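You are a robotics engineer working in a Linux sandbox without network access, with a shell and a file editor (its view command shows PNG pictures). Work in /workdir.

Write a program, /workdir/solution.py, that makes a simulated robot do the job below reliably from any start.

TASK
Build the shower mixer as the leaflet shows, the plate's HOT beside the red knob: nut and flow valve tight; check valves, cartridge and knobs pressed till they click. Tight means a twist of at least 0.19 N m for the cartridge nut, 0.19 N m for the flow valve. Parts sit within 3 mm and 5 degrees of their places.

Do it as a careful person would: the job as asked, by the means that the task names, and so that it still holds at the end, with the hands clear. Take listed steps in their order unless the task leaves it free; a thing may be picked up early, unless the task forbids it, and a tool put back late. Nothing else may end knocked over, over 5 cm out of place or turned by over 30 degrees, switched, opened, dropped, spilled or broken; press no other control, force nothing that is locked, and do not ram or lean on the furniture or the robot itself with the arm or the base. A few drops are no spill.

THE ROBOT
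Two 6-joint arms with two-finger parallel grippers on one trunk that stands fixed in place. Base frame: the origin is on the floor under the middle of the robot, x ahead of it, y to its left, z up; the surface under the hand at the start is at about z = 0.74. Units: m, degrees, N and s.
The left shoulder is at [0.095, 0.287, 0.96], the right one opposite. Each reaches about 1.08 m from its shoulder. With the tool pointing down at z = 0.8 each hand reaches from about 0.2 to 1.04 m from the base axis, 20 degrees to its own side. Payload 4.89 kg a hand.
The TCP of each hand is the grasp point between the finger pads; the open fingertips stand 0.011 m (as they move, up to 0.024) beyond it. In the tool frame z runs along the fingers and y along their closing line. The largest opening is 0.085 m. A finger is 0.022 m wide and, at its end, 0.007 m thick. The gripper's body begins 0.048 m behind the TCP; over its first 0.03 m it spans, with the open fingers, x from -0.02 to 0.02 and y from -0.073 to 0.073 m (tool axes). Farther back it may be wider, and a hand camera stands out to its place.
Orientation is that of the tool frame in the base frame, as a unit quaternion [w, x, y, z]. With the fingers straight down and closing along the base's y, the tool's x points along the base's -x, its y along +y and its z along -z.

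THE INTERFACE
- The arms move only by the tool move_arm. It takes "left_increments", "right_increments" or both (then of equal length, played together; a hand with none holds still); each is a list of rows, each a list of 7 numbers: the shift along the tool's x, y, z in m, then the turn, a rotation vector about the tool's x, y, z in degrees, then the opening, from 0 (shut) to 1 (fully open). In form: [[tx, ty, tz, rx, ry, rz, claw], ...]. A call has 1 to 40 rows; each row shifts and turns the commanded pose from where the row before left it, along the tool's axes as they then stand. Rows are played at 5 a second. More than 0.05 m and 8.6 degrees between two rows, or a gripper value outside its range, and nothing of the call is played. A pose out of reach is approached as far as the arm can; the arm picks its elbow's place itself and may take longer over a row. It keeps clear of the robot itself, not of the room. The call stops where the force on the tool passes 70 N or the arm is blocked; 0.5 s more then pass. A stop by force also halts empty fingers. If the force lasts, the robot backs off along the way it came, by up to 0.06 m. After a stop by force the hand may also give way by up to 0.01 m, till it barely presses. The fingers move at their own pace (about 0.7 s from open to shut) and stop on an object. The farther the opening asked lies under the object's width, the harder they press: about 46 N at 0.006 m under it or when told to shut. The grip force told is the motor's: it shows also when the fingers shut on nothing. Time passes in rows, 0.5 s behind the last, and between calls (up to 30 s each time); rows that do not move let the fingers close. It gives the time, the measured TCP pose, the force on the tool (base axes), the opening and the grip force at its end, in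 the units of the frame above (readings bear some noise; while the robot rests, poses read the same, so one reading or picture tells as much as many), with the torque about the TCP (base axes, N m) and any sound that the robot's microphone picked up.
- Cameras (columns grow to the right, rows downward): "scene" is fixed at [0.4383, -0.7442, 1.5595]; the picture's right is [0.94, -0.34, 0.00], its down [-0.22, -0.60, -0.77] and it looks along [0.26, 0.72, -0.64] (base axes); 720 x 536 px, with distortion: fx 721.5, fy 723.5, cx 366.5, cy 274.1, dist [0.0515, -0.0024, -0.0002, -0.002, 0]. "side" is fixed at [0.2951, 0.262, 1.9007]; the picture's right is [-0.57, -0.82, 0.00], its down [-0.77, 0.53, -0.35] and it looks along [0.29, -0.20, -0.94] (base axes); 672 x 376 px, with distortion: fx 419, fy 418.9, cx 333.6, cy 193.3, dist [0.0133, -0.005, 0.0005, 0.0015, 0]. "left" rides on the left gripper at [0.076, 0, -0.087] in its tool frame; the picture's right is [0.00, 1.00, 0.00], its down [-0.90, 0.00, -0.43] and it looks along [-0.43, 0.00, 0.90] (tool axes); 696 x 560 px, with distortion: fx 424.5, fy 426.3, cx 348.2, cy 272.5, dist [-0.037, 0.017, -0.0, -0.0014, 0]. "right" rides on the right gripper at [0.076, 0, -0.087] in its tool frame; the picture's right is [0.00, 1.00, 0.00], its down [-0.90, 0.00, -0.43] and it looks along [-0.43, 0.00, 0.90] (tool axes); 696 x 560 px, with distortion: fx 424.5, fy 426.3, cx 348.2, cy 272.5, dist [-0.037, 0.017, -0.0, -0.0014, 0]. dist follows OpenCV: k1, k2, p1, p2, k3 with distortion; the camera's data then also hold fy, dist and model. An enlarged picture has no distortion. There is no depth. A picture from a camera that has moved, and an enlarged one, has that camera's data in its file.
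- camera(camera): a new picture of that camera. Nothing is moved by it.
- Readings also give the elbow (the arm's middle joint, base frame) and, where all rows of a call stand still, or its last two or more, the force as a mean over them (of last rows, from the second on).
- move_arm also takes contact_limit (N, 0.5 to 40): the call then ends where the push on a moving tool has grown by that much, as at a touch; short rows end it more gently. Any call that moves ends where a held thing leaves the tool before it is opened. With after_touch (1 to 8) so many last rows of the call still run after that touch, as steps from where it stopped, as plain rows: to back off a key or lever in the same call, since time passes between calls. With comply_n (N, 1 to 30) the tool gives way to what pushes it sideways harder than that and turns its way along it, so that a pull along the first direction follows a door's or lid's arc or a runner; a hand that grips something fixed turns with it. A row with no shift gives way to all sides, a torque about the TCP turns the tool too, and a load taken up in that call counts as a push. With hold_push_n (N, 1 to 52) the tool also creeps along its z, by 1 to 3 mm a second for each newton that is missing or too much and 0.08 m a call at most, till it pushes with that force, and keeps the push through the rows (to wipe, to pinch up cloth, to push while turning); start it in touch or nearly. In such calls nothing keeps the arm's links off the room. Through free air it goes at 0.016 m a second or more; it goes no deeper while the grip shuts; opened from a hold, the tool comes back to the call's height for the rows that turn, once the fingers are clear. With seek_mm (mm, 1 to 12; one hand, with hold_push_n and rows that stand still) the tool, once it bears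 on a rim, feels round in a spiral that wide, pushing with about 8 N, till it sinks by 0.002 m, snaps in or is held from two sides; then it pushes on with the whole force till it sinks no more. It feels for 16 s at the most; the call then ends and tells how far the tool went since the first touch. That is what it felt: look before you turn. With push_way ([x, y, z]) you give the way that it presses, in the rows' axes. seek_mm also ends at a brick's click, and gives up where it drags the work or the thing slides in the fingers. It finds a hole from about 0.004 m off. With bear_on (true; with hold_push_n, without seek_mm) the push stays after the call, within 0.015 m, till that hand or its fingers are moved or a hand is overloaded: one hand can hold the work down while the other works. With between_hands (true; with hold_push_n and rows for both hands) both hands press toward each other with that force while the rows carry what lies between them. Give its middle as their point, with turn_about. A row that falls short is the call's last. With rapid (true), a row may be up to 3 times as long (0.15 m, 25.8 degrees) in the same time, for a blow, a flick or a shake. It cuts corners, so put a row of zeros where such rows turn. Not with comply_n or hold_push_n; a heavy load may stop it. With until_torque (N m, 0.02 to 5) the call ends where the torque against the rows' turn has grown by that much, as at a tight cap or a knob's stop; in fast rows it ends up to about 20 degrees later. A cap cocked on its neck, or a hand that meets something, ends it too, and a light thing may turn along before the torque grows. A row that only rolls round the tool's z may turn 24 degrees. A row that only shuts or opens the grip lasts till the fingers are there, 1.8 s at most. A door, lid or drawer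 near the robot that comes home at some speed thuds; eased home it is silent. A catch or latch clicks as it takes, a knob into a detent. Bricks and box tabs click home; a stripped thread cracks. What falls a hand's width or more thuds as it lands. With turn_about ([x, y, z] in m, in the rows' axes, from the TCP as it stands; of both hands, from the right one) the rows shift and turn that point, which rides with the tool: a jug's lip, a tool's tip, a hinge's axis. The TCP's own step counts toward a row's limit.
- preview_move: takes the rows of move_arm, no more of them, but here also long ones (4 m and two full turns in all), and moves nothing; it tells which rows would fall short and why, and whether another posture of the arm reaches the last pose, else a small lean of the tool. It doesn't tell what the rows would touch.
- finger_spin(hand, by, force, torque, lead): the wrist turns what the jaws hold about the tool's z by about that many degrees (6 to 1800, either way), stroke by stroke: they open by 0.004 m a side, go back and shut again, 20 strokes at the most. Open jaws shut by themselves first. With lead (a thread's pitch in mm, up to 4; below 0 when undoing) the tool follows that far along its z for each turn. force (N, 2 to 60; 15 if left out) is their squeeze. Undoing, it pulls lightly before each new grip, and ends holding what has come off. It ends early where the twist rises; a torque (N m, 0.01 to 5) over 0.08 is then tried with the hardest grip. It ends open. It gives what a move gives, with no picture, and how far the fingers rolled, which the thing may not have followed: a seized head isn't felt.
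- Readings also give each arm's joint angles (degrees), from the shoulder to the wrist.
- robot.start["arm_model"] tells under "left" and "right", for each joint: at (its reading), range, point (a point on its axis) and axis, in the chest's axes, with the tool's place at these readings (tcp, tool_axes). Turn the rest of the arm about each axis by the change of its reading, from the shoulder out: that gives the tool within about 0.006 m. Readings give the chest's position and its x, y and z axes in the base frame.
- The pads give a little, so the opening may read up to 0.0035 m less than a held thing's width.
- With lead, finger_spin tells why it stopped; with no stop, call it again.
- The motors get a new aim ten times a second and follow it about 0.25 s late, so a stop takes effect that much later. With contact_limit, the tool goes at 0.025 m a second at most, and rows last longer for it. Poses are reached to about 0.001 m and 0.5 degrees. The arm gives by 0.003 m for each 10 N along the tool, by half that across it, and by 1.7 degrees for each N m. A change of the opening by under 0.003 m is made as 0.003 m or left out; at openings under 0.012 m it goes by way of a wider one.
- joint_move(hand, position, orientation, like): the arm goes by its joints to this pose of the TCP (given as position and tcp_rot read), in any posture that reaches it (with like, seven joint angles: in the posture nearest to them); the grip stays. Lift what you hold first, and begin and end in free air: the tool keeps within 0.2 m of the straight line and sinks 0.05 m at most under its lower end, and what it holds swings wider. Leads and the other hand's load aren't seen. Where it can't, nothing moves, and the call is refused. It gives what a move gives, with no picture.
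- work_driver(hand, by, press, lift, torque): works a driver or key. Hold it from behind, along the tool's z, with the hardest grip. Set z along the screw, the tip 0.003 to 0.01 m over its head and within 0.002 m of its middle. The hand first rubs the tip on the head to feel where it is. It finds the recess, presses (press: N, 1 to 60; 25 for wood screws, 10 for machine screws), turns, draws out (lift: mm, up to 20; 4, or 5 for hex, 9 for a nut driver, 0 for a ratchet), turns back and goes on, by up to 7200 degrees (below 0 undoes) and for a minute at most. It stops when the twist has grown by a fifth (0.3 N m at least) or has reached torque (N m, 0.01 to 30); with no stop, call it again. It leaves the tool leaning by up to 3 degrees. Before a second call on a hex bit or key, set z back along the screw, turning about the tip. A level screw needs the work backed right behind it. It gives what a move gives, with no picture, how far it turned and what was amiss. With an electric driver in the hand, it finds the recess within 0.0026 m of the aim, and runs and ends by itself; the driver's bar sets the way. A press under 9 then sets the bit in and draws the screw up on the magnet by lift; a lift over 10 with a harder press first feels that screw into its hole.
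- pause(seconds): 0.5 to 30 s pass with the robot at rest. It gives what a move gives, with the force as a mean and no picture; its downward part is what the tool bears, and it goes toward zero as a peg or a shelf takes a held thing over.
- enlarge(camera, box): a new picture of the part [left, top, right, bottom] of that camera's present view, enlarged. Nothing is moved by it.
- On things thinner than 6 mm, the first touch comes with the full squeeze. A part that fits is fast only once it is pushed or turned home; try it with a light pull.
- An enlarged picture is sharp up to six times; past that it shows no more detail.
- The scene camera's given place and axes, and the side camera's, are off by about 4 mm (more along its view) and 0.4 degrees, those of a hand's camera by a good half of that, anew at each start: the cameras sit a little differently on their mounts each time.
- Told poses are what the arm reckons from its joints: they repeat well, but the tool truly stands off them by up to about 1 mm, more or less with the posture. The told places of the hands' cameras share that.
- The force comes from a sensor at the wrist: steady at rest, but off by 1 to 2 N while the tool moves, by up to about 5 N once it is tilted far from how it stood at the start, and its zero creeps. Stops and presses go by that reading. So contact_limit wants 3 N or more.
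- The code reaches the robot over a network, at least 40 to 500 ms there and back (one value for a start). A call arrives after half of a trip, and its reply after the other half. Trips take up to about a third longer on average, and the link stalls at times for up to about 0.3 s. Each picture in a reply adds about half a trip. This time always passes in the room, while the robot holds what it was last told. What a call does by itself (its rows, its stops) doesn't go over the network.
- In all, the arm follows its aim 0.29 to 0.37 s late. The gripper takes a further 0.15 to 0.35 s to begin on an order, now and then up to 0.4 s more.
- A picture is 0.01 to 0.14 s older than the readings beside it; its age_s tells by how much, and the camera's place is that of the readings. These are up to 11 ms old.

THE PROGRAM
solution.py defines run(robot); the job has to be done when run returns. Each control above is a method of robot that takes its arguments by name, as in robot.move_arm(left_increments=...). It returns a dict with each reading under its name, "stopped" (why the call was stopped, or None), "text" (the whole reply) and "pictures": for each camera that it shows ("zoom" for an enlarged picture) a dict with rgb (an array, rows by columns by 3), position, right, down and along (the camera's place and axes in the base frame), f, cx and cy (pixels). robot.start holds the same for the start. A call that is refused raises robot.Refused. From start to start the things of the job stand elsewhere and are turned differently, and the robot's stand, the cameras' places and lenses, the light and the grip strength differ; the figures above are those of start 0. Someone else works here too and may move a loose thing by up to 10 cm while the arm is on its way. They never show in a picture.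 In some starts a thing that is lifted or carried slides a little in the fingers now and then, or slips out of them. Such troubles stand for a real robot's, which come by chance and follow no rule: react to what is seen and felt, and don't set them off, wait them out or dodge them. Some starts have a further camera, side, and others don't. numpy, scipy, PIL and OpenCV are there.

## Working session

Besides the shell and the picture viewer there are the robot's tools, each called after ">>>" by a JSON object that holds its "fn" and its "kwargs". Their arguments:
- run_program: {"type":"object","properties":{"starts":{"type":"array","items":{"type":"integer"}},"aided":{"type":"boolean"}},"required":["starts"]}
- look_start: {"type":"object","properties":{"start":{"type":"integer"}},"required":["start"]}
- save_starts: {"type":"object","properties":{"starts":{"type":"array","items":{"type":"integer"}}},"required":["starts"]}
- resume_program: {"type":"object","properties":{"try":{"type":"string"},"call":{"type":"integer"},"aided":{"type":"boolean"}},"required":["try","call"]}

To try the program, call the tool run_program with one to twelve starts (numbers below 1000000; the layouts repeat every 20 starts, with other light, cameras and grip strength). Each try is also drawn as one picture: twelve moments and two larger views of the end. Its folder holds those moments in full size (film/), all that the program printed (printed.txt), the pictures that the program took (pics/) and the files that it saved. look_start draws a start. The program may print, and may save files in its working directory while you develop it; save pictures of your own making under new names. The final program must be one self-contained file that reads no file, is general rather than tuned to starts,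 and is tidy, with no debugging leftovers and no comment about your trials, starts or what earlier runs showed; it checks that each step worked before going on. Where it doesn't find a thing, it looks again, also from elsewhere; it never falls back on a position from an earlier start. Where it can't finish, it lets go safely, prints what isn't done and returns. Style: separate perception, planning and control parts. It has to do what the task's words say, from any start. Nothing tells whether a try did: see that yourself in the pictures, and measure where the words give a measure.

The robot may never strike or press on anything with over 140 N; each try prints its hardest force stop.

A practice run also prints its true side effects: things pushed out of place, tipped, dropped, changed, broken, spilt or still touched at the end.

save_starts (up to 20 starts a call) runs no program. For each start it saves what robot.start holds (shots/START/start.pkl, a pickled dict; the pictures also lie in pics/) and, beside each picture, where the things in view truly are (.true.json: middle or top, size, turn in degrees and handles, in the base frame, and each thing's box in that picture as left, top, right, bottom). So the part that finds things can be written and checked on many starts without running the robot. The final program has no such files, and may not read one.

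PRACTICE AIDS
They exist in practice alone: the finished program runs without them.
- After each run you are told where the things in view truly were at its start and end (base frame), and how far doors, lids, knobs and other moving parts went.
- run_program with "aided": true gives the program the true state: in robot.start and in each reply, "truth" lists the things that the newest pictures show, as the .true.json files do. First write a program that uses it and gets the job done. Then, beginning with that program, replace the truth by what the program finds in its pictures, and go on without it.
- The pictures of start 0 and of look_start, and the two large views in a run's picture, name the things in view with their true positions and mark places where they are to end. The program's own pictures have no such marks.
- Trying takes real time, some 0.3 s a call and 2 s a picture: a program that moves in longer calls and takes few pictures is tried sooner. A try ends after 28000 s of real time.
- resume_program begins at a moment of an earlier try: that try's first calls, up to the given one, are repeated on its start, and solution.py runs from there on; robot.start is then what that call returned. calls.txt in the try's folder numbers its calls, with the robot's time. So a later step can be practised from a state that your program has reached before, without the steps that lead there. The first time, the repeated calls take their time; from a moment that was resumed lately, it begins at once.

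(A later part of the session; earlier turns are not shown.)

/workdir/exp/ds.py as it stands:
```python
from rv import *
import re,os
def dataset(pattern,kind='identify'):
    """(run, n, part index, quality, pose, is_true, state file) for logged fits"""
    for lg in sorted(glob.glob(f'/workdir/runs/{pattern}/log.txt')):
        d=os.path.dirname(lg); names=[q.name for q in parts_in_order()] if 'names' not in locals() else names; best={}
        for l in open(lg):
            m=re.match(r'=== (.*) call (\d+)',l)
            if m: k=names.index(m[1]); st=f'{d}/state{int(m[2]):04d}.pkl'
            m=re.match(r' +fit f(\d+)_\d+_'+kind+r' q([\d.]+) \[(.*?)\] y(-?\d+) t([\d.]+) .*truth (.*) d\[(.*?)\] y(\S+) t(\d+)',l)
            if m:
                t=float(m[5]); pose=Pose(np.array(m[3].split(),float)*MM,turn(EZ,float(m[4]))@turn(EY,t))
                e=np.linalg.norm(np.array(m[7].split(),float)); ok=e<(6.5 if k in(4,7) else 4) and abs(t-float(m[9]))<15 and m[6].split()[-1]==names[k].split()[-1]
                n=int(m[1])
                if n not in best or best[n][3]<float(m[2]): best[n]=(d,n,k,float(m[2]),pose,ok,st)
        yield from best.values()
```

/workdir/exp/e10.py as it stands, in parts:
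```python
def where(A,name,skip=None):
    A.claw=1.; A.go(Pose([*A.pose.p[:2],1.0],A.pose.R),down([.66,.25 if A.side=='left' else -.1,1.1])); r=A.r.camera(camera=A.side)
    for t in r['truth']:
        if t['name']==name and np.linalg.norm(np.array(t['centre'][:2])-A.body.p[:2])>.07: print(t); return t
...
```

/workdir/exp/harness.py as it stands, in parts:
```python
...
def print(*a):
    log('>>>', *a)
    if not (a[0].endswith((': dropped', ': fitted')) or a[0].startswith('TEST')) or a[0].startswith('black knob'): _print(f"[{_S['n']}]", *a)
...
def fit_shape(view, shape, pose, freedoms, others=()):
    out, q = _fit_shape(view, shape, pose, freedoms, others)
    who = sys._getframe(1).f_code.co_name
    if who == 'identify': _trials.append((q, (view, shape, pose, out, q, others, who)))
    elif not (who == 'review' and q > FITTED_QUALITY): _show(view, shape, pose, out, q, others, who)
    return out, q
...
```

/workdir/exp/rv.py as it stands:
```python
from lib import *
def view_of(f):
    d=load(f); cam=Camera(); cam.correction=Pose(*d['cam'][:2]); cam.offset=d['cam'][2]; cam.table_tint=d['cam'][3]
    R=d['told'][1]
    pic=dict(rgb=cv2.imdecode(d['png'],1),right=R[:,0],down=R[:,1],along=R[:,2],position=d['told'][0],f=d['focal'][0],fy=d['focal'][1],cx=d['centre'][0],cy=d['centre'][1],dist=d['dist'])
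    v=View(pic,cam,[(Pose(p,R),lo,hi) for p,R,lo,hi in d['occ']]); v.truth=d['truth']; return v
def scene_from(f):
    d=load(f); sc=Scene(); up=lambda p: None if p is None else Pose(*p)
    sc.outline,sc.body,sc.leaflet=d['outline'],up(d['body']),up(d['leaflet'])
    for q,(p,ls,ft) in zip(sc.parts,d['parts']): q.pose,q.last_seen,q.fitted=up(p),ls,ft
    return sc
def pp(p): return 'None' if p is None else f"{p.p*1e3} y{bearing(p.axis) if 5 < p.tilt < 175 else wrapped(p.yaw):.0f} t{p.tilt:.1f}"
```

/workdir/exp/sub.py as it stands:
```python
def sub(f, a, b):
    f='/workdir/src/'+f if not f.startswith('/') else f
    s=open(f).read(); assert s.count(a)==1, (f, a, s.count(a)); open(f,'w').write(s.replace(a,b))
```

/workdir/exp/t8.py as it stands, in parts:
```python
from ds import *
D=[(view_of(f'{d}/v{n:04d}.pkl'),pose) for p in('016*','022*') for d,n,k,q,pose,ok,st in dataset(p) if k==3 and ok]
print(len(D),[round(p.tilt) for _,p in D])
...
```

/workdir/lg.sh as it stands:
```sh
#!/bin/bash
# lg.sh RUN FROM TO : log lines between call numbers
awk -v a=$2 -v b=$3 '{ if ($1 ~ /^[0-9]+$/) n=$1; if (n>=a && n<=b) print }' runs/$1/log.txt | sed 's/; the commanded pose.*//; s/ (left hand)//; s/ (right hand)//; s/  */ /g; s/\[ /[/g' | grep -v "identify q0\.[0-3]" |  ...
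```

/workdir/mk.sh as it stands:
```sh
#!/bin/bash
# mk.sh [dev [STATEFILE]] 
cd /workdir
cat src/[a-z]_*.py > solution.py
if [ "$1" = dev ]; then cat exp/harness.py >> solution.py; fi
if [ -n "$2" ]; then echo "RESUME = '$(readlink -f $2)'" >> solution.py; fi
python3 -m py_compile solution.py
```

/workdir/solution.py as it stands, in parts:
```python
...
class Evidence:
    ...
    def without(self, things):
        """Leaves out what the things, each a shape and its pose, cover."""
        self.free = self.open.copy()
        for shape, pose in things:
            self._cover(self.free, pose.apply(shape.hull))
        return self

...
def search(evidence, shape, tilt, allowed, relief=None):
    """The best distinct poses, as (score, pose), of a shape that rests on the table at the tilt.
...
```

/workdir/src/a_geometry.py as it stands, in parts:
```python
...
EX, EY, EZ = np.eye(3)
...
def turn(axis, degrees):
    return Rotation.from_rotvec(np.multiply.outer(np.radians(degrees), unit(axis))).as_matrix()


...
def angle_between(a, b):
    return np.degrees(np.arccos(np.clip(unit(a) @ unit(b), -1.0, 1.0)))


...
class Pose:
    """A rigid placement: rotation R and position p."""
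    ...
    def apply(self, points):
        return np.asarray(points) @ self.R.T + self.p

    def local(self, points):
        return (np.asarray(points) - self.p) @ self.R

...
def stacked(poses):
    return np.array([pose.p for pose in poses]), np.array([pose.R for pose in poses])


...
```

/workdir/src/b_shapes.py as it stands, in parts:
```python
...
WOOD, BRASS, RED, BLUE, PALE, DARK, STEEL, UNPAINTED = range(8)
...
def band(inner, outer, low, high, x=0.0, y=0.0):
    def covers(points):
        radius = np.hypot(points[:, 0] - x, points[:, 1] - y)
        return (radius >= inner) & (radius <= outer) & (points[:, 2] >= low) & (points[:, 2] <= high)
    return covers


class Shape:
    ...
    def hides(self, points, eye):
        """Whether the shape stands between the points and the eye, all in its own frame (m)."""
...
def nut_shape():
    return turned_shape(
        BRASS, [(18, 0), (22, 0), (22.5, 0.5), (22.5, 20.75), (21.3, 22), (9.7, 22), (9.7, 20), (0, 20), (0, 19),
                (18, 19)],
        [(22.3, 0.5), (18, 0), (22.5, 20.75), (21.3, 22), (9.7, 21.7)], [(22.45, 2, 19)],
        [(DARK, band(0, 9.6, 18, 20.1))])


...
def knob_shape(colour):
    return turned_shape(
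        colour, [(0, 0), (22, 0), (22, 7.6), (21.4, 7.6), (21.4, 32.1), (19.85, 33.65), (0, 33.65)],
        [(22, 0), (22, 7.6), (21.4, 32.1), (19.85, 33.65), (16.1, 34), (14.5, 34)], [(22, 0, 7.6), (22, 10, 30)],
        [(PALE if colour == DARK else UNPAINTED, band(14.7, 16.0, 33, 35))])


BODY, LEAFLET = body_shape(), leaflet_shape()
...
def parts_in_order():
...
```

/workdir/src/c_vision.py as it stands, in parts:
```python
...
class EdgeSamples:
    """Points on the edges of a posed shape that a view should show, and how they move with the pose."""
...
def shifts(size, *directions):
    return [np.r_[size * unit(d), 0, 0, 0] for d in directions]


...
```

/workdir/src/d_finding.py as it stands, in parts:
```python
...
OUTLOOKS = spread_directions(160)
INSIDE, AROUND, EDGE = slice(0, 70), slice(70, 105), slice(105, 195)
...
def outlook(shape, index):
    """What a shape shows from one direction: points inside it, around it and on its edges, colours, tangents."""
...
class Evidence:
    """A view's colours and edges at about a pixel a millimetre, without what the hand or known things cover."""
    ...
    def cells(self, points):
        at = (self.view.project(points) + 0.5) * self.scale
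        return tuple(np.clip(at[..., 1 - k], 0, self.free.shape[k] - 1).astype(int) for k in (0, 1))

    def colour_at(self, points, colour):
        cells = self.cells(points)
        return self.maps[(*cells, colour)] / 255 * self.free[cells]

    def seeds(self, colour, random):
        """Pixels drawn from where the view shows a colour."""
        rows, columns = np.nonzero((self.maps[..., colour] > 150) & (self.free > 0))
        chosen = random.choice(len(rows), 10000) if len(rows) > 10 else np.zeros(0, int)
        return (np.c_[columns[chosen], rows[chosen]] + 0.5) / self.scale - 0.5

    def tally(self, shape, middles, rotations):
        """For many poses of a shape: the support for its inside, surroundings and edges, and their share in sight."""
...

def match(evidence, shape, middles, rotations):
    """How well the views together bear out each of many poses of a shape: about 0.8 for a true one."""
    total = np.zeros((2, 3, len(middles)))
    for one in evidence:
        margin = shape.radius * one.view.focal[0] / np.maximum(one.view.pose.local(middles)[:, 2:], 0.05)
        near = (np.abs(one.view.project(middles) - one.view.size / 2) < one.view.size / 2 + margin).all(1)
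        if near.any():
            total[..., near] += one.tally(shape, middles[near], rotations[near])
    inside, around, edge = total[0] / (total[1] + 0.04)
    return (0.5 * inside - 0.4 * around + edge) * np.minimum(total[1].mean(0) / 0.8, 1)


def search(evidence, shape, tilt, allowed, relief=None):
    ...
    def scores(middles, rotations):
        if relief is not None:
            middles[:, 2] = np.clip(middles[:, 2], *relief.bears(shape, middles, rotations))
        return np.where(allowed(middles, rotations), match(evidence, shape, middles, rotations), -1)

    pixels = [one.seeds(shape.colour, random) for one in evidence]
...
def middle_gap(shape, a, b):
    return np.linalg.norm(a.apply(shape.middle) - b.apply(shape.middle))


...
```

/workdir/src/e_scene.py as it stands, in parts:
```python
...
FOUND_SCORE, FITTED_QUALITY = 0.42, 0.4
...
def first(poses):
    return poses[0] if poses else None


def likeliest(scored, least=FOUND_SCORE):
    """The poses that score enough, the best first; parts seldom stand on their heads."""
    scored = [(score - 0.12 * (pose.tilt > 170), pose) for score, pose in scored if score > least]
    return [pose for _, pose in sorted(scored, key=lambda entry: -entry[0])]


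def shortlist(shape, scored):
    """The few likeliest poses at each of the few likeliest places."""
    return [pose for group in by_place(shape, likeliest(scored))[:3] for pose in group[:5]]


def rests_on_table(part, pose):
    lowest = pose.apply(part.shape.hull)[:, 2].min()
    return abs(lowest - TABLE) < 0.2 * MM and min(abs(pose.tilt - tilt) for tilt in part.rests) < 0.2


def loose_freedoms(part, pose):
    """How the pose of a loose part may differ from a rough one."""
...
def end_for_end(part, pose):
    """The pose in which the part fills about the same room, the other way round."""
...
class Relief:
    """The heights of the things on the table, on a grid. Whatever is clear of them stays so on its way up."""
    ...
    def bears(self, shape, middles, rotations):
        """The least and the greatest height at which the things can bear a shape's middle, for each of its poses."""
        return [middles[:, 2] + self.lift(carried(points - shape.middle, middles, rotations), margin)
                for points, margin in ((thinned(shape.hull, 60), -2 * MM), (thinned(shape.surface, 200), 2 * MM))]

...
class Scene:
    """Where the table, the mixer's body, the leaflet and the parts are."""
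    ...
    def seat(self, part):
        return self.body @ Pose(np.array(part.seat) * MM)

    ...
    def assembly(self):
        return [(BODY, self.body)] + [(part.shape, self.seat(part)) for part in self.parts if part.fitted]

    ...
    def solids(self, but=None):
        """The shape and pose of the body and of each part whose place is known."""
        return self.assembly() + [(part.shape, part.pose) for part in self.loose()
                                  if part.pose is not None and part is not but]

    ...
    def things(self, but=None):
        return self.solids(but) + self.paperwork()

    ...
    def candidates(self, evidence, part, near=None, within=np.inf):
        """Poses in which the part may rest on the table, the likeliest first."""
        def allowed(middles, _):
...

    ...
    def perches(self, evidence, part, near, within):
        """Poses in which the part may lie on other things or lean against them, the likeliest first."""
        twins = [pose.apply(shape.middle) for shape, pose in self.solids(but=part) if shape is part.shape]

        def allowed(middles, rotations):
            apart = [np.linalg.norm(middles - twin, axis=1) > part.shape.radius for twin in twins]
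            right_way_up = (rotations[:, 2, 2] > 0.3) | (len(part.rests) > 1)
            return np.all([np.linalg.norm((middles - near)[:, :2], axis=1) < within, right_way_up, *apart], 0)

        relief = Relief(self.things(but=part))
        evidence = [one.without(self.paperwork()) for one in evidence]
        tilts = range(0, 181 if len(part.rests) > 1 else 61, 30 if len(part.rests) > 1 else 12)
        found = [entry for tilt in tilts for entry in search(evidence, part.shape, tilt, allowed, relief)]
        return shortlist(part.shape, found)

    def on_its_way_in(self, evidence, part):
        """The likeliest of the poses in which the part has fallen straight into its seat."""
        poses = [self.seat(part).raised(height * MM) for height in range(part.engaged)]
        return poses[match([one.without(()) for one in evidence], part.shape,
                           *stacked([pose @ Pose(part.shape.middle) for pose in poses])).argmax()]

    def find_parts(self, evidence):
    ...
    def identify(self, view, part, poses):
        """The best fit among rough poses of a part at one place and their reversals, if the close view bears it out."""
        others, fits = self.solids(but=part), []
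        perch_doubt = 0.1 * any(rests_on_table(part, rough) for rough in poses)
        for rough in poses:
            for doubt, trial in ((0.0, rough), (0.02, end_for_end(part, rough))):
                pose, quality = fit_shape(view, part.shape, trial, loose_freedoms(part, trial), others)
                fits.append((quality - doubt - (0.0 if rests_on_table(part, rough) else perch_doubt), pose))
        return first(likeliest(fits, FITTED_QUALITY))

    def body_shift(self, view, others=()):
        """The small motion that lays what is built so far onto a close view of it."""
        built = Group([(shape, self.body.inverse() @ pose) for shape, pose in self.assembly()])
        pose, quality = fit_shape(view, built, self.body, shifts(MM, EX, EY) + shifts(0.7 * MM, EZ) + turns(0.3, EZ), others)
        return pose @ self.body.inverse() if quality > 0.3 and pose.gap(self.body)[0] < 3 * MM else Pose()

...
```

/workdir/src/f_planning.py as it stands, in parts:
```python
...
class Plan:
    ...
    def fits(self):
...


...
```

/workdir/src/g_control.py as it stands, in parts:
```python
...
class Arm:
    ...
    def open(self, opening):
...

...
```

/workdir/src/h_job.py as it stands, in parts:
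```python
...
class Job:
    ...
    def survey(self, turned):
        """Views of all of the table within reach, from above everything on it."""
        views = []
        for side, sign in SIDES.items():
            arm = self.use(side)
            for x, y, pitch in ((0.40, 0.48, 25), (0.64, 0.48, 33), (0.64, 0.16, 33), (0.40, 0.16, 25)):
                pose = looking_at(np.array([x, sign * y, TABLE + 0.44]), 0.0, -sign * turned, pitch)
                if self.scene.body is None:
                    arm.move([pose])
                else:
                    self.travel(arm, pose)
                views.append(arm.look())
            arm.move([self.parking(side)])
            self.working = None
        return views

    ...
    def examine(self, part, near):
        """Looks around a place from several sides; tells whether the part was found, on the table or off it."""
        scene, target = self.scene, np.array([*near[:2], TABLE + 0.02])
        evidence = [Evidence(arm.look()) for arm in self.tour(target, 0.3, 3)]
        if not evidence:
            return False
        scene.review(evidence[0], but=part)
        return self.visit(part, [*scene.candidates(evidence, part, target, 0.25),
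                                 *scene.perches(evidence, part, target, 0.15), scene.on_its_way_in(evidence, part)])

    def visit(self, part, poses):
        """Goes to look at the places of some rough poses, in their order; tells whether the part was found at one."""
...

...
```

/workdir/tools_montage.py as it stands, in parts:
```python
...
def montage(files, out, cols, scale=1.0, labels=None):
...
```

```bash
cd /workdir/exp && python3 - <<'EOF'
from sub import sub
f='b_shapes.py'
sub(f,'''        BRASS, [(18, 0), (22, 0), (22.5, 0.5), (22.5, 20.75), (21.3, 22), (9.7, 22), (9.7, 20), (0, 20), (0, 19),
                (18, 19)],
        [(22.3, 0.5), (18, 0), (22.5, 20.75), (21.3, 22), (9.7, 21.7)], [(22.45, 2, 19)],
        [(DARK, band(0, 9.6, 18, 20.1))])
''','''        BRASS, [(18, 1.2), (19, 0), (21.55, 0), (21.55, 3), (22.5, 4), (22.5, 20.75), (21.15, 22), (9.7, 22),
                (9.7, 20), (0, 20), (0, 19), (9.5, 19), (10.7, 18), (17.8, 18)],
        [(21.55, 0), (19, 0), (18, 1.2), (17.7, 18), (10.7, 18), (9.5, 19), (22.5, 20.75), (21.15, 22), (9.7, 21.7)],
        [(22.45, 4, 18)], [(DARK, band(0, 9.4, 18, 20.1))])
''')
sub(f,'''        colour, [(0, 0), (22, 0), (22, 7.6), (21.4, 7.6), (21.4, 32.1), (19.85, 33.65), (0, 33.65)],
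        [(22, 0), (22, 7.6), (21.4, 32.1), (19.85, 33.65), (16.1, 34), (14.5, 34)], [(22, 0, 7.6), (22, 10, 30)],
        [(PALE if colour == DARK else UNPAINTED, band(14.7, 16.0, 33, 35))])
''','''        colour, [(0, 1.5), (5.45, 1.5), (7.1, 0), (22, 0), (22, 7.6), (21.4, 7.6), (21.4, 32.1), (19.85, 33.65),
                 (0, 33.65)],
        [(5.45, 1.5), (7.1, 0), (21.3, 0), (21.95, 0), (22, 7.6), (21.4, 32.1), (19.85, 33.65), (16.1, 34), (14.5, 34)],
        [(22, 0, 7.6), (22, 10, 30)],
        [(PALE if colour == DARK else UNPAINTED, band(14.7, 16.0, 33, 35)), (UNPAINTED, band(21.3, 23, 0, 7.6)),
         (DARK, band(0, 5.4, 0, 2))])
''')
sub('h_job.py',"((0.40, 0.48, 25), (0.64, 0.48, 33), (0.64, 0.16, 33), (0.40, 0.16, 25))","((0.38, 0.48, 17), (0.63, 0.48, 33), (0.63, 0.16, 33), (0.38, 0.16, 17))")
sub('d_finding.py','''    def seeds(self, colour, random):''','''    def colour_share(self, shape, pose, others):
        """The share of what should show of a posed shape, among others, that has the right colour."""
        eye = self.view.pose.p
        points, colours, _ = outlook(shape, (OUTLOOKS @ (pose.local(eye) - shape.middle)).argmax())
        points = pose.apply(points[INSIDE] + shape.middle)
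        seen = self.free[self.cells(points)] > 0
        for other, other_pose in others:
            seen &= ~other.hides(other_pose.local(points), other_pose.local(eye))
        return self.colour_at(points, colours)[seen].sum() / (seen.sum() + 2)

    def seeds(self, colour, random):''')
EOF
cat > t9.py <<'EOF'
from ds import *
R=collections.defaultdict(lambda:[[],[]]); P=parts_in_order(); S={}
Scene.__init__=lambda self: setattr(self,'parts',[replace(p) for p in P])
for p in sys.argv[1:]:
  for d,n,k,q,pose,ok,st in dataset(p):
    if q<.38: continue
    v=view_of(f'{d}/v{n:04d}.pkl'); sc=S.get(st) or S.setdefault(st,scene_from(st)); part=sc.parts[k]
    c=Evidence(v).colour_share(part.shape,pose,sc.assembly()); cnt=EdgeSamples(v,part.shape,pose,shifts(1e-3,EX),sc.assembly()).count
    R[part.name][int(not ok)].append((round(c,2),q,cnt,round(pose.tilt),d[-2:],n))
for n,(g,b) in R.items():
    print(n,len(g),np.percentile([x[0] for x in g],[10,50]),'low',*[' '.join(map(str,x))+';' for x in sorted(g)[:3]]); print('    bad',len(b),*[' '.join(map(str,x))+';' for x in sorted(b)[::-1][:6]])
EOF
time OMP_NUM_THREADS=1 python3 t9.py '016*' '018*' '020*' '022*'
```

```text
blue check valve 64 [0.72 0.81] low 0.66 0.81 219 0 12 77; 0.66 0.84 219 0 21 59; 0.69 0.85 219 0 16 76;
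    bad 0
red check valve 72 [0.86 0.91] low 0.84 0.76 219 0 14 163; 0.85 0.78 219 0 24 100; 0.85 0.79 230 90 10 97;
    bad 32 0.55 0.43 134 123 20 386; 0.49 0.45 131 125 20 419; 0.35 0.45 68 79 20 328; 0.25 0.52 51 83 20 397; 0.2 0.52 60 84 20 375; 0.19 0.48 63 84 20 408;
cartridge 64 [0.72 0.81] low 0.64 0.88 766 90 12 185; 0.69 0.82 753 90 12 137; 0.7 0.75 792 90 25 180;
    bad 16 0.0 0.61 385 165 25 307; 0.0 0.53 358 171 25 337; 0.0 0.51 542 168 25 334; 0.0 0.49 541 169 25 388; 0.0 0.49 534 168 25 255; 0.0 0.49 428 175 25 239;
cartridge nut 75 [0.78 0.86] low 0.42 0.95 306 50 16 409; 0.74 0.39 603 180 27 511; 0.74 0.4 602 180 27 575;
    bad 5 0.71 0.46 375 0 27 253; 0.64 0.45 377 0 27 513; 0.35 0.38 239 65 27 618; 0.01 0.48 268 123 27 615; 0.0 0.45 315 50 24 220;
flow valve 41 [0.79 0.9 ] low 0.75 0.68 748 80 10 219; 0.75 0.71 748 80 26 279; 0.76 0.66 721 80 16 469;
    bad 0
cartridge's sleeve 26 [0.55 0.77] low 0.46 0.76 841 0 21 320; 0.53 0.71 834 0 17 338; 0.53 0.9 778 0 16 546;
    bad 1 0.09 0.39 522 90 16 540;
flow valve's sleeve 26 [0.51 0.69] low 0.31 0.74 790 90 21 347; 0.47 0.53 562 90 t3 584; 0.48 0.79 834 0 t2 343;
    bad 0
cover plate 30 [0.62 0.79] low 0.47 0.78 1398 22 21 414; 0.53 0.84 1222 51 26 453; 0.54 0.82 1509 51 26 450;
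    bad 21 0.77 0.45 1216 0 16 757; 0.72 0.46 1439 0 16 739; 0.7 0.48 1442 0 16 703; 0.7 0.47 1395 0 16 664; 0.65 0.46 1450 0 16 682; 0.61 0.4 1342 0 16 727;
red knob 24 [0.89 0.94] low 0.75 0.44 321 180 26 514; 0.75 0.65 504 180 26 511; 0.89 0.82 613 56 17 572;
    bad 22 0.37 0.76 354 171 21 655; 0.32 0.65 423 169 21 560; 0.31 0.82 403 169 21 624; 0.27 0.63 446 168 21 522; 0.23 0.53 461 166 21 686; 0.21 0.56 459 166 21 591;
black knob 20 [0.72 0.81] low 0.62 0.62 604 90 t2 541; 0.67 0.79 601 0 26 594; 0.73 0.75 571 90 t2 538;
    bad 0
real	0m15.295s
user	0m14.615s
sys	0m0.569s
```

```bash
cd /workdir/exp && python3 - <<'EOF'
from sub import sub
f='e_scene.py'
s=open('/workdir/src/'+f).read()
a=s.index("        others, fits = self.solids(but=part), []"); b=s.index("    def body_shift")
s=s[:a]+'''        others, evidence, fits = self.solids(but=part), Evidence(view), []
        for rough in poses:
            for doubt, trial in ((0.0, rough), (0.02, end_for_end(part, rough))):
                pose, quality = fit_shape(view, part.shape, trial, loose_freedoms(part, trial), others)
                if evidence.colour_share(part.shape, pose, others) > (0.18 if part.shape.colour == STEEL else 0.37):
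                    fits.append((quality - doubt - (0.0 if rests_on_table(part, rough) else 0.08), pose))
        return first(likeliest(fits, FITTED_QUALITY))

'''+s[b:]
open('/workdir/src/'+f,'w').write(s)
sub('d_finding.py',"(seen.sum() + 2)","(seen.sum() + 5)")
EOF
cat > t10.py <<'EOF'
from rv import *
d='../runs/022_start24/'
sc=scene_from(d+'exam0299.pkl'); q=sc.parts[4]; v=view_of(d+'v0310.pkl')
rough=[Pose([.776,-.029,.826],turn(EZ,y)@turn(EY,65)@turn(EZ,s))@Pose(-q.shape.middle) for y in(80,90,100) for s in(0,30)]
T=sc.identify(v,q,rough); print(pp(T),fit_shape(v,q.shape,T,loose_freedoms(q,T),sc.assembly())[1])
for n in (299,338,375):
    sc=scene_from(d+f'exam{n:04d}.pkl'); q=sc.parts[4]
    V=[view_of(f) for f in sorted(glob.glob(d+'v*.pkl')) if n<int(f[-8:-4])<n+12][:3]; E=[Evidence(v) for v in V]
    t=time.time(); P=sc.perches(E,q,np.array([*q.last_seen[:2],.76]),.15); t=time.time()-t
    M=lambda p: stacked([p@Pose(q.shape.middle)])
    parts=lambda p: (lambda T:(T[0]/(T[1]+.04)).ravel())(sum(e.tally(q.shape,*M(p)) for e in E))
    print('true',match(E,q.shape,*M(T)),parts(T),Relief(sc.things(but=q)).bears(q.shape,*M(T)),'t%.0f'%t)
    for p in P[:4]: print('  ',match(E,q.shape,*M(p)),parts(p),'%.0f mm %.0f deg'%(1e3*middle_gap(q.shape,p,T),angle_between(p.axis,T.axis)))
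EOF
python3 t10.py
```

```text
[778.35 -59.98 812.67] y93 t65.2 0.6392799889789423
true [0.52] [0.96 0.72 0.33] [array([0.82]), array([0.83])] t6
   [0.51] [0.73 0.12 0.19] 67 mm 88 deg
   [0.49] [0.77 0.22 0.2 ] 63 mm 53 deg
   [0.49] [0.7  0.07 0.17] 66 mm 105 deg
   [0.49] [0.79 0.14 0.14] 60 mm 118 deg
true [0.51] [0.96 0.79 0.34] [array([0.82]), array([0.83])] t7
   [0.57] [0.87 0.12 0.18] 82 mm 98 deg
   [0.52] [0.84 0.12 0.15] 86 mm 96 deg
   [0.52] [0.83 0.22 0.19] 85 mm 102 deg
   [0.51] [0.78 0.22 0.21] 79 mm 71 deg
true [0.5] [0.96 0.77 0.33] [array([0.82]), array([0.83])] t6
   [0.56] [0.85 0.14 0.19] 76 mm 106 deg
   [0.56] [0.82 0.16 0.21] 77 mm 96 deg
   [0.52] [0.83 0.19 0.18] 77 mm 111 deg
   [0.52] [0.83 0.2  0.18] 75 mm 118 deg
```

```bash
cd /workdir/exp && python3 - <<'EOF'
from sub import sub
f='d_finding.py'
sub(f,'''def match(evidence, shape, middles, rotations):
    """How well the views together bear out each of many poses of a shape: about 0.8 for a true one."""
''','''def match(evidence, shape, middles, rotations, standing_out=True):
    """How well the views together bear out each of many poses of a shape: about 0.8 for a true one."""
''')
sub(f,"0.5 * inside - 0.4 * around + edge","0.5 * inside - 0.4 * around * standing_out + edge")
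sub(f,'''        return np.where(allowed(middles, rotations), match(evidence, shape, middles, rotations), -1)
''','''        score = match(evidence, shape, middles, rotations, relief is None or shape.colour != BODY.colour)
        return np.where(allowed(middles, rotations), score, -1)
''')
EOF
sed -i 's/match(E,q.shape,\*M(\(.\)))/match(E,q.shape,*M(\1),False)/g' t10.py; python3 t10.py
```

```text
[778.35 -59.98 812.67] y93 t65.2 0.6392799889789423
true [0.8] [0.96 0.72 0.33] [array([0.82]), array([0.83])] t7
   [0.78] [0.96 0.68 0.3 ] 1 mm 4 deg
   [0.74] [0.96 0.65 0.26] 2 mm 2 deg
   [0.73] [0.97 0.8  0.25] 25 mm 107 deg
   [0.73] [0.96 0.78 0.25] 23 mm 103 deg
true [0.82] [0.96 0.79 0.34] [array([0.82]), array([0.83])] t6
   [0.78] [0.98 0.71 0.3 ] 2 mm 3 deg
   [0.77] [0.97 0.8  0.29] 4 mm 2 deg
   [0.72] [0.97 0.69 0.23] 1 mm 3 deg
   [0.72] [0.97 0.88 0.23] 18 mm 111 deg
true [0.81] [0.96 0.77 0.33] [array([0.82]), array([0.83])] t6
   [0.78] [0.97 0.8  0.29] 3 mm 2 deg
   [0.74] [0.98 0.75 0.25] 4 mm 1 deg
   [0.73] [0.98 0.73 0.24] 5 mm 3 deg
   [0.73] [0.97 0.75 0.24] 3 mm 5 deg
```

```bash
cd /workdir/exp && python3 - <<'EOF'
from sub import sub
f='e_scene.py'
sub(f,'''        found = [entry for tilt in tilts for entry in search(evidence, part.shape, tilt, allowed, relief)]
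        return shortlist(part.shape, found)
''','''        found = [entry for tilt in tilts for entry in search(evidence, part.shape, tilt, allowed, relief)]
        poses = shortlist(part.shape, found)
        if np.linalg.norm((self.seat(part).p - near)[:2]) < within:
            poses.append(self.on_its_way_in(evidence, part))
        return poses
''')
sub(f,'''        return poses[match([one.without(()) for one in evidence], part.shape,
                           *stacked([pose @ Pose(part.shape.middle) for pose in poses])).argmax()]
''','''        middles, rotations = stacked([pose @ Pose(part.shape.middle) for pose in poses])
        return poses[match(evidence, part.shape, middles, rotations, standing_out=False).argmax()]
''')
sub('h_job.py','''        return self.visit(part, [*scene.candidates(evidence, part, target, 0.25),
                                 *scene.perches(evidence, part, target, 0.15), scene.on_its_way_in(evidence, part)])
''','''        on_table = scene.candidates(evidence, part, target, 0.3)
        return self.visit(part, on_table + scene.perches(evidence, part, target, 0.15))
''')
EOF
cd ..; ./mk.sh dev && echo "DROPS = 4" >> solution.py
```

```text
(no output)
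```

>>> {"fn": "run_program", "kwargs": {"starts": [28,29,30,31,32,33], "aided": true}}

```text
start 28: the program ran to its end; ended at 2089 s after 701 calls; force stops 0; side effects: none; picture: runs/023_start28/film.png
truly, at the start (base frame, m): trim sleeve middle [0.843, 0.308, 0.769], turned 32.0 degrees; trim sleeve middle [0.525, 0.254, 0.769], turned -167.0 degrees; cover plate middle [0.63, -0.451, 0.747], turned -82.0 degrees; red check valve middle [0.59, -0.049, 0.747], turned -112.0 degrees; blue check valve middle [0.54, -0.027, 0.747], turned 178.0 degrees; thermostat cartridge middle [0.483, 0.171, 0.753], turned -23.0 degrees; cartridge nut middle [0.575, 0.111, 0.751], turned 122.0 degrees; flow valve middle [0.674, -0.158, 0.759], turned 52.0 degrees; temperature knob middle [0.834, 0.151, 0.757], turned -39.0 degrees; flow knob middle [0.537, -0.17, 0.757], turned -129.0 degrees
truly, at the end (base frame, m): trim sleeve middle [0.696, 0.022, 0.809], turned 41.0 degrees; trim sleeve middle [0.691, -0.074, 0.809], turned 159.0 degrees; cover plate middle [0.693, -0.026, 0.821], turned -93.0 degrees; red check valve middle [0.71, -0.027, 0.792], turned -67.0 degrees; blue check valve middle [0.676, -0.025, 0.792], turned -176.0 degrees; thermostat cartridge middle [0.696, 0.022, 0.816], turned 171.0 degrees; cartridge nut middle [0.696, 0.022, 0.807], turned 96.0 degrees; flow valve middle [0.69, -0.074, 0.819], turned 89.0 degrees; temperature knob middle [0.696, 0.022, 0.853], turned -14.0 degrees; flow knob middle [0.69, -0.074, 0.853], turned -174.0 degrees
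[128] red check valve: it slipped out of the fingers
[277] cartridge's sleeve: the fingers closed to 0 mm instead of 51 mm
[622] black knob: dropped
[698] black knob: fitted

start 29: the program ran to its end; ended at 894 s after 340 calls; force stops 0; side effects: none; picture: runs/023_start29/film.png
truly, at the start (base frame, m): trim sleeve middle [0.535, 0.332, 0.769], turned -66.0 degrees; trim sleeve middle [0.531, 0.145, 0.769], turned -86.0 degrees; cover plate middle [0.767, -0.344, 0.747], turned -173.0 degrees; red check valve middle [0.619, 0.033, 0.747], turned -115.0 degrees; blue check valve middle [0.633, -0.04, 0.747], turned 163.0 degrees; thermostat cartridge middle [0.74, 0.19, 0.753], turned -102.0 degrees; cartridge nut middle [0.594, 0.252, 0.751], turned -30.0 degrees; flow valve middle [0.804, -0.104, 0.759], turned -104.0 degrees; temperature knob middle [0.81, 0.261, 0.757], turned -176.0 degrees; flow knob middle [0.814, -0.213, 0.757], turned -84.0 degrees
truly, at the end (base frame, m): trim sleeve middle [0.535, 0.332, 0.769], turned -66.0 degrees; trim sleeve middle [0.531, 0.145, 0.769], turned -86.0 degrees; cover plate middle [0.767, -0.344, 0.747], turned -173.0 degrees; red check valve middle [0.72, 0.033, 0.787], turned 22.0 degrees; blue check valve middle [0.699, 0.042, 0.792], turned 22.0 degrees; thermostat cartridge middle [0.74, 0.19, 0.753], turned -102.0 degrees; cartridge nut middle [0.594, 0.252, 0.751], turned -30.0 degrees; flow valve middle [0.804, -0.104, 0.759], turned -104.0 degrees; temperature knob middle [0.81, 0.261, 0.757], turned -176.0 degrees; flow knob middle [0.814, -0.213, 0.757], turned -84.0 degrees
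[213] red check valve: no grasp is free
[222] red check valve: no grasp is free
[231] red check valve: no grasp is free
[240] red check valve: no grasp is free
[253] red check valve: no grasp is free
[262] red check valve: no grasp is free
[275] red check valve: no grasp is free
[284] red check valve: no grasp is free
[293] red check valve: no grasp is free
[310] red check valve: no grasp is free
[319] red check valve: no grasp is free
[328] red check valve: no grasp is free
[337] red check valve: no grasp is free
[338] giving up, since the red check valve could not be fitted; not fitted: red check valve, cartridge, cartridge nut, flow valve, cartridge's sleeve, flow valve's sleeve, cover plate, red knob, black knob

start 30: the program ran to its end; ended at 2002 s after 709 calls; force stops 0; side effects: none; picture: runs/023_start30/film.png
truly, at the start (base frame, m): trim sleeve middle [0.724, 0.203, 0.769], turned 26.0 degrees; trim sleeve middle [0.832, 0.38, 0.769], turned 54.0 degrees; cover plate middle [0.952, -0.238, 0.747], turned 115.0 degrees; red check valve middle [0.591, 0.098, 0.747], turned -71.0 degrees; blue check valve middle [0.62, -0.161, 0.747], turned 146.0 degrees; thermostat cartridge middle [0.856, 0.079, 0.753], turned 117.0 degrees; cartridge nut middle [0.683, 0.316, 0.751], turned 69.0 degrees; flow valve middle [0.775, -0.143, 0.759], turned 70.0 degrees; temperature knob middle [0.769, 0.284, 0.757], turned -103.0 degrees; flow knob middle [0.758, -0.216, 0.757], turned -99.0 degrees
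truly, at the end (base frame, m): trim sleeve middle [0.722, -0.01, 0.809], turned -93.0 degrees; trim sleeve middle [0.724, 0.086, 0.809], turned 160.0 degrees; cover plate middle [0.724, 0.038, 0.821], turned -91.0 degrees; thermostat cartridge middle [0.724, 0.085, 0.816], turned 15.0 degrees; cartridge nut middle [0.723, 0.085, 0.807], turned -134.0 degrees; flow valve middle [0.722, -0.011, 0.819], turned 92.0 degrees; temperature knob middle [0.724, 0.085, 0.853], turned -90.0 degrees; flow knob middle [0.722, -0.011, 0.853], turned -96.0 degrees
[675] black knob: dropped
[706] black knob: fitted

start 31: the program ran to its end; ended at 2152 s after 691 calls; force stops 1, the hardest at 70 N; side effects: none; picture: runs/023_start31/film.png
truly, at the start (base frame, m): trim sleeve middle [0.718, 0.251, 0.769], turned 41.0 degrees; trim sleeve middle [0.655, 0.395, 0.769], turned 20.0 degrees; cover plate middle [0.824, -0.321, 0.747], turned 92.0 degrees; red check valve middle [0.513, 0.033, 0.747], turned 8.0 degrees; blue check valve middle [0.711, -0.229, 0.747], turned 83.0 degrees; thermostat cartridge middle [0.593, 0.098, 0.753], turned -58.0 degrees; cartridge nut middle [0.574, 0.333, 0.751], turned -169.0 degrees; flow valve middle [0.628, -0.093, 0.759], turned 65.0 degrees; temperature knob middle [0.783, 0.158, 0.757], turned -78.0 degrees; flow knob middle [0.67, -0.31, 0.757], turned 4.0 degrees
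truly, at the end (base frame, m): trim sleeve middle [0.677, 0.084, 0.809], turned 63.0 degrees; trim sleeve middle [0.138, -0.14, 0.075], turned 11.0 degrees; cover plate middle [0.824, -0.321, 0.747], turned 92.0 degrees; red check valve middle [0.693, 0.036, 0.792], turned 101.0 degrees; blue check valve middle [0.659, 0.036, 0.792], turned 91.0 degrees; thermostat cartridge middle [0.677, 0.084, 0.816], turned -4.0 degrees; cartridge nut middle [0.677, 0.084, 0.807], turned -88.0 degrees; flow valve middle [0.675, -0.012, 0.819], turned 152.0 degrees; temperature knob middle [0.783, 0.158, 0.757], turned -78.0 degrees; flow knob middle [0.67, -0.31, 0.757], turned 4.0 degrees
[360] cartridge nut: stopped in row 4 (left hand): the force on the tool passed its limit at 70 N (the readings are from after the stop); the commanded pose is now the measured one
[689] giving up, since the flow valve's sleeve is nowhere in sight; not fitted: flow valve's sleeve, cover plate, red knob, black knob

start 32: the program ran to its end; ended at 669 s after 214 calls; force stops 0; side effects: none; picture: runs/023_start32/film.png
truly, at the start (base frame, m): trim sleeve middle [0.669, 0.081, 0.769], turned -128.0 degrees; trim sleeve middle [0.693, 0.182, 0.769], turned 2.0 degrees; cover plate middle [0.866, -0.235, 0.747], turned -111.0 degrees; red check valve middle [0.556, 0.22, 0.747], turned -117.0 degrees; blue check valve middle [0.594, -0.079, 0.747], turned 83.0 degrees; thermostat cartridge middle [0.576, 0.083, 0.753], turned 174.0 degrees; cartridge nut middle [0.784, 0.33, 0.751], turned -81.0 degrees; flow valve middle [0.798, -0.069, 0.759], turned -23.0 degrees; temperature knob middle [0.895, 0.239, 0.757], turned -165.0 degrees; flow knob middle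 [0.719, -0.17, 0.757], turned -84.0 degrees
truly, at the end (base frame, m): trim sleeve middle [0.669, 0.081, 0.769], turned -128.0 degrees; trim sleeve middle [0.693, 0.182, 0.769], turned 2.0 degrees; cover plate middle [0.866, -0.235, 0.747], turned -111.0 degrees; red check valve middle [0.556, 0.22, 0.747], turned -117.0 degrees; blue check valve middle [0.8, 0.099, 0.787], turned 80.0 degrees; thermostat cartridge middle [0.576, 0.083, 0.753], turned 174.0 degrees; cartridge nut middle [0.784, 0.33, 0.751], turned -81.0 degrees; flow valve middle [0.798, -0.069, 0.759], turned -23.0 degrees; temperature knob middle [0.895, 0.239, 0.757], turned -165.0 degrees; flow knob middle [0.719, -0.17, 0.757], turned -84.0 degrees
[51] blue check valve: it slipped out of the fingers
[103] blue check valve: no grasp is free
[112] blue check valve: no grasp is free
[121] blue check valve: no grasp is free
[130] blue check valve: no grasp is free
[139] blue check valve: no grasp is free
[148] blue check valve: no grasp is free
[157] blue check valve: no grasp is free
[166] blue check valve: no grasp is free
[175] blue check valve: no grasp is free
[184] blue check valve: no grasp is free
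[193] blue check valve: no grasp is free
[202] blue check valve: no grasp is free
[211] blue check valve: no grasp is free
[212] giving up, since the blue check valve could not be fitted; not fitted: blue check valve, red check valve, cartridge, cartridge nut, flow valve, cartridge's sleeve, flow valve's sleeve, cover plate, red knob, black knob

start 33: the program ran to its end; ended at 1416 s after 468 calls; force stops 0; side effects: none; picture: runs/023_start33/film.png
truly, at the start (base frame, m): trim sleeve middle [0.777, 0.284, 0.769], turned -62.0 degrees; trim sleeve middle [0.534, 0.135, 0.769], turned -130.0 degrees; cover plate middle [0.672, -0.435, 0.747], turned -43.0 degrees; red check valve middle [0.703, 0.113, 0.747], turned -56.0 degrees; blue check valve middle [0.593, -0.047, 0.747], turned 176.0 degrees; thermostat cartridge middle [0.694, -0.101, 0.753], turned 104.0 degrees; cartridge nut middle [0.819, 0.176, 0.751], turned 89.0 degrees; flow valve middle [0.761, -0.272, 0.759], turned 44.0 degrees; temperature knob middle [0.901, 0.267, 0.757], turned 34.0 degrees; flow knob middle [0.653, -0.241, 0.757], turned -138.0 degrees
truly, at the end (base frame, m): trim sleeve middle [0.794, -0.02, 0.809], turned -55.0 degrees; trim sleeve middle [0.778, -0.115, 0.809], turned -151.0 degrees; cover plate middle [0.786, -0.067, 0.821], turned -100.0 degrees; red check valve middle [0.803, -0.07, 0.792], turned 34.0 degrees; blue check valve middle [0.769, -0.064, 0.792], turned 176.0 degrees; thermostat cartridge middle [0.794, -0.02, 0.816], turned 56.0 degrees; cartridge nut middle [0.794, -0.02, 0.807], turned 57.0 degrees; flow valve middle [0.778, -0.115, 0.819], turned 142.0 degrees; temperature knob middle [0.794, -0.02, 0.853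], turned 36.0 degrees; flow knob middle [0.778, -0.115, 0.853], turned 28.0 degrees
[400] black knob: dropped
[465] black knob: fitted
```

```bash
cd /workdir && ./lg.sh 023_start31 340 385 200 | grep -v "travel<tour" | cut -c1-170 | head -36; grep "EXAMINE" runs/023_start29/log.txt | tail -1;  grep "EXAMINE" runs/023_start32/log.txt | tail -1;  grep -h "TEST DROP" runs/023_start29/log.txt runs/023_start32/log.txt; grep -h "TEST DROP" runs/023_start31/log.txt | tail -2; python3 -c "
from tools_montage import *
import glob
g=lambda p: sorted(glob.glob('runs/023_start'+p+'*'))[-1]
montage([g(p) for p in '29/f0 32/f0 31/f035'.split()],'tmp/m1.png',3,0.6)"
```

```text
340 854s l wait<open<insert incr=1 p[675.5 83.1 947.7] y-61 t0 F[-0.5 -0.4 0.5] w0.0 
>>> cartridge nut: dropped
341 856s l rise<back_off<fit incr=5 p[675.6 83.4 1007.6] y-61 t0 F[-0.1 0. 0.5] w0.0 
 fit f0350_043_identify q0.72 [676.3 84.4 801. ] y-133 t0.8 moved[0.1 1.6 0.5] 3.2deg truth cartridge nut d[-0.5 0.4 -0. ] y134.0 t0 72 29 72 30 41 32 20 27 71 23 72 29
 EXAMINE 341 cartridge nut near [675.5 83.1 948.4] -> [676.3 84.4 801. ] y-133 t0.8 table=False cpu13
 plan cartridge nut at [676.3 84.4 801. ] y-133 t0.8: left cost0.4 fits=True grip45 grasp [676.7 84.4 826.9] y-58 t1 goal [676.6 84.1 796. ] y-136 t0.0 cpu0.8
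351 893s l travel<approach<handle incr=7 p[677.1 84.8 906.5] y-59 t1 F[-0.3 0.3 1.5] w85.1 
 fit f0353_044_identify q0.74 [676.7 84.7 801.3] y-133 t0.7 moved[0.3 0.2 0.3] 0.6deg truth cartridge nut d[-0.3 0.6 0.3] y134.0 t0 74 28
 plan cartridge nut at [676.7 84.7 801.3] y-133 t0.7: left cost0.4 fits=True grip45 grasp [676.9 84.5 827.2] y-58 t1 goal [676.6 84.1 796. ] y-136 t0.0 cpu0.9
354 897s l wait<open<take incr=1 p[677.1 84.7 906.6] y-58 t1 F[-0.1 -0.1 1.2] w59.2 
355 898s l take<handle<fit incr=2 p[677.1 84.6 906.6] y-58 t1 F[0. -0.1 0.9] w59.2 
356 903s l feel<take<handle incr=22 limi=4.0 p[677.6 84.1 827.3] y-58 t0 F[0. -0.4 1. ] w59.2 
357 918s l spin<take<handle by=-1440 forc=20 torq=0.6 lead=-1.6 p[677.6 83.8 827.1] y-45 t0 F[-0.1 -0.3 0.9] w65.9 the twist at the wrist rose to the torque asked for ['f
358 920s l wait<open<grasp incr=1 p[677.6 83.8 827.2] y-45 t0 F[-0.4 -0.3 1. ] w44.8 
359 921s l wait<grasp<take incr=2 p[677.6 83.8 827.2] y-45 t0 F[-0.5 -0.4 0.8] w44.8 
360 923s l travel<insert<handle incr=7 p[676.9 84.3 833.8] y-45 t1 F[2.7 0.7 -3.9] w44.0 @ 4: the force on the tool passed its limit at 70 N (the readings are from after 
>>> cartridge nut: stopped in row 4: the force on the tool passed its limit at 70 N (the readings are from after the stop)
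361 925s l wait<back_off<fit incr=4 p[676.9 84.3 833.8] y-45 t1 F[-0.3 -0.1 0.2] w44.0 
362 926s l travel<set_aside<back_off incr=32 p[677. 84.8 889. ] y-45 t1 F[-0.6 -0.2 0.2] w25.6 @ 4: the held thing left the tool
363 928s l wait<back_off<fit incr=4 p[677. 84.6 888.8] y-45 t1 F[-0.5 -0.1 0.7] w0.0 
364 930s l rise<back_off<fit incr=5 p[677. 84.7 949.3] y-45 t1 F[0.3 0. 0.5] w0.0 
 fit f0373_045_identify q0.72 [676.5 84.6 801.2] y125 t0.8 moved[0.3 0.6 1.7] 0.8deg truth cartridge nut d[-0.4 0.5 0.2] y124.0 t0 72 30 71 38 41 22 19 27 27 20 71 30
 EXAMINE 364 cartridge nut near [677. 84.6 889.5] -> [676.5 84.6 801.2] y125 t0.8 table=False cpu13
 plan cartridge nut at [676.5 84.6 801.2] y125 t0.8: left cost0.4 fits=True grip45 grasp [676.8 84.4 827.1] y-55 t1 goal [676.6 84.1 796. ] y119 t0.0 cpu0.8
374 966s l travel<approach<handle incr=7 p[676.9 84.7 906.2] y-55 t1 F[-0.5 -0.2 1.2] w85.1 
 fit f0376_046_identify q0.75 [676.6 84.9 801.1] y125 t0.7 moved[0.1 0.3 -0.2] 0.2deg truth cartridge nut d[-0.3 0.8 0.1] y124.0 t0 75 31
 plan cartridge nut at [676.6 84.9 801.1] y125 t0.7: left cost0.4 fits=True grip45 grasp [676.8 84.6 827. ] y-55 t1 goal [676.6 84.1 796. ] y119 t0.0 cpu0.8
377 970s l wait<open<take incr=1 p[676.9 84.7 906.1] y-55 t1 F[-0.3 0.3 1.4] w59.2 
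378 972s l take<handle<fit incr=2 p[676.8 84.6 906. ] y-55 t1 F[-0.2 0. 1.2] w59.2 
379 977s l feel<take<handle incr=21 limi=4.0 p[677. 83.8 825.7] y-55 t1 F[-0.2 -0.2 1.7] w59.2 
380 1047s l spin<take<handle by=-1440 forc=20 torq=0.6 lead=-1.6 p[676.8 84.6 829.7] y153 t1 F[0. 0.1 0.6] w66.4 ['fingers rolled: -731.0']
381 1049s l wait<open<grasp incr=1 p[676.7 84.5 829.8] y153 t1 F[-0.2 0.1 0.8] w44.0 
382 1050s l wait<grasp<take incr=2 p[676.7 84.5 829.8] y153 t1 F[0.2 0.3 0.8] w44.0 
383 1060s l travel<insert<handle incr=40 p[677.1 84.2 868.7] y-54 t0 F[-0.3 -0.1 -0.1] w44.0 
384 1061s l travel<insert<handle incr=2 p[677.1 84.2 868.4] y-61 t0 F[0.2 -0.1 0.2] w44.0 
385 1063s l feel<insert<handle incr=6 limi=4.0 p[677.1 84.1 885.4] y-61 t1 F[-0.4 -0.2 -0.4] w44.0 
   EXAMINE 329 red check valve near [719.   32.7 788.2] -> [723.2  21.9 788.1] y112 t89.9 table=False cpu9
   EXAMINE 203 blue check valve near [799.7  99.3 787.5] -> [788.4 101.3 787.4] y-10 t90.1 table=False cpu8
>>> TEST DROP blue check valve at [-62.4 -16.7  50. ]
>>> TEST DROP red check valve at [-13.2  -4.   73. ]
>>> TEST DROP blue check valve at [-18.9  -1.4  61.4]
>>> TEST DROP cartridge's sleeve at [  1.   52.4 122. ]
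>>> TEST DROP flow valve's sleeve at [-66.5 -35.7  91.2]
```

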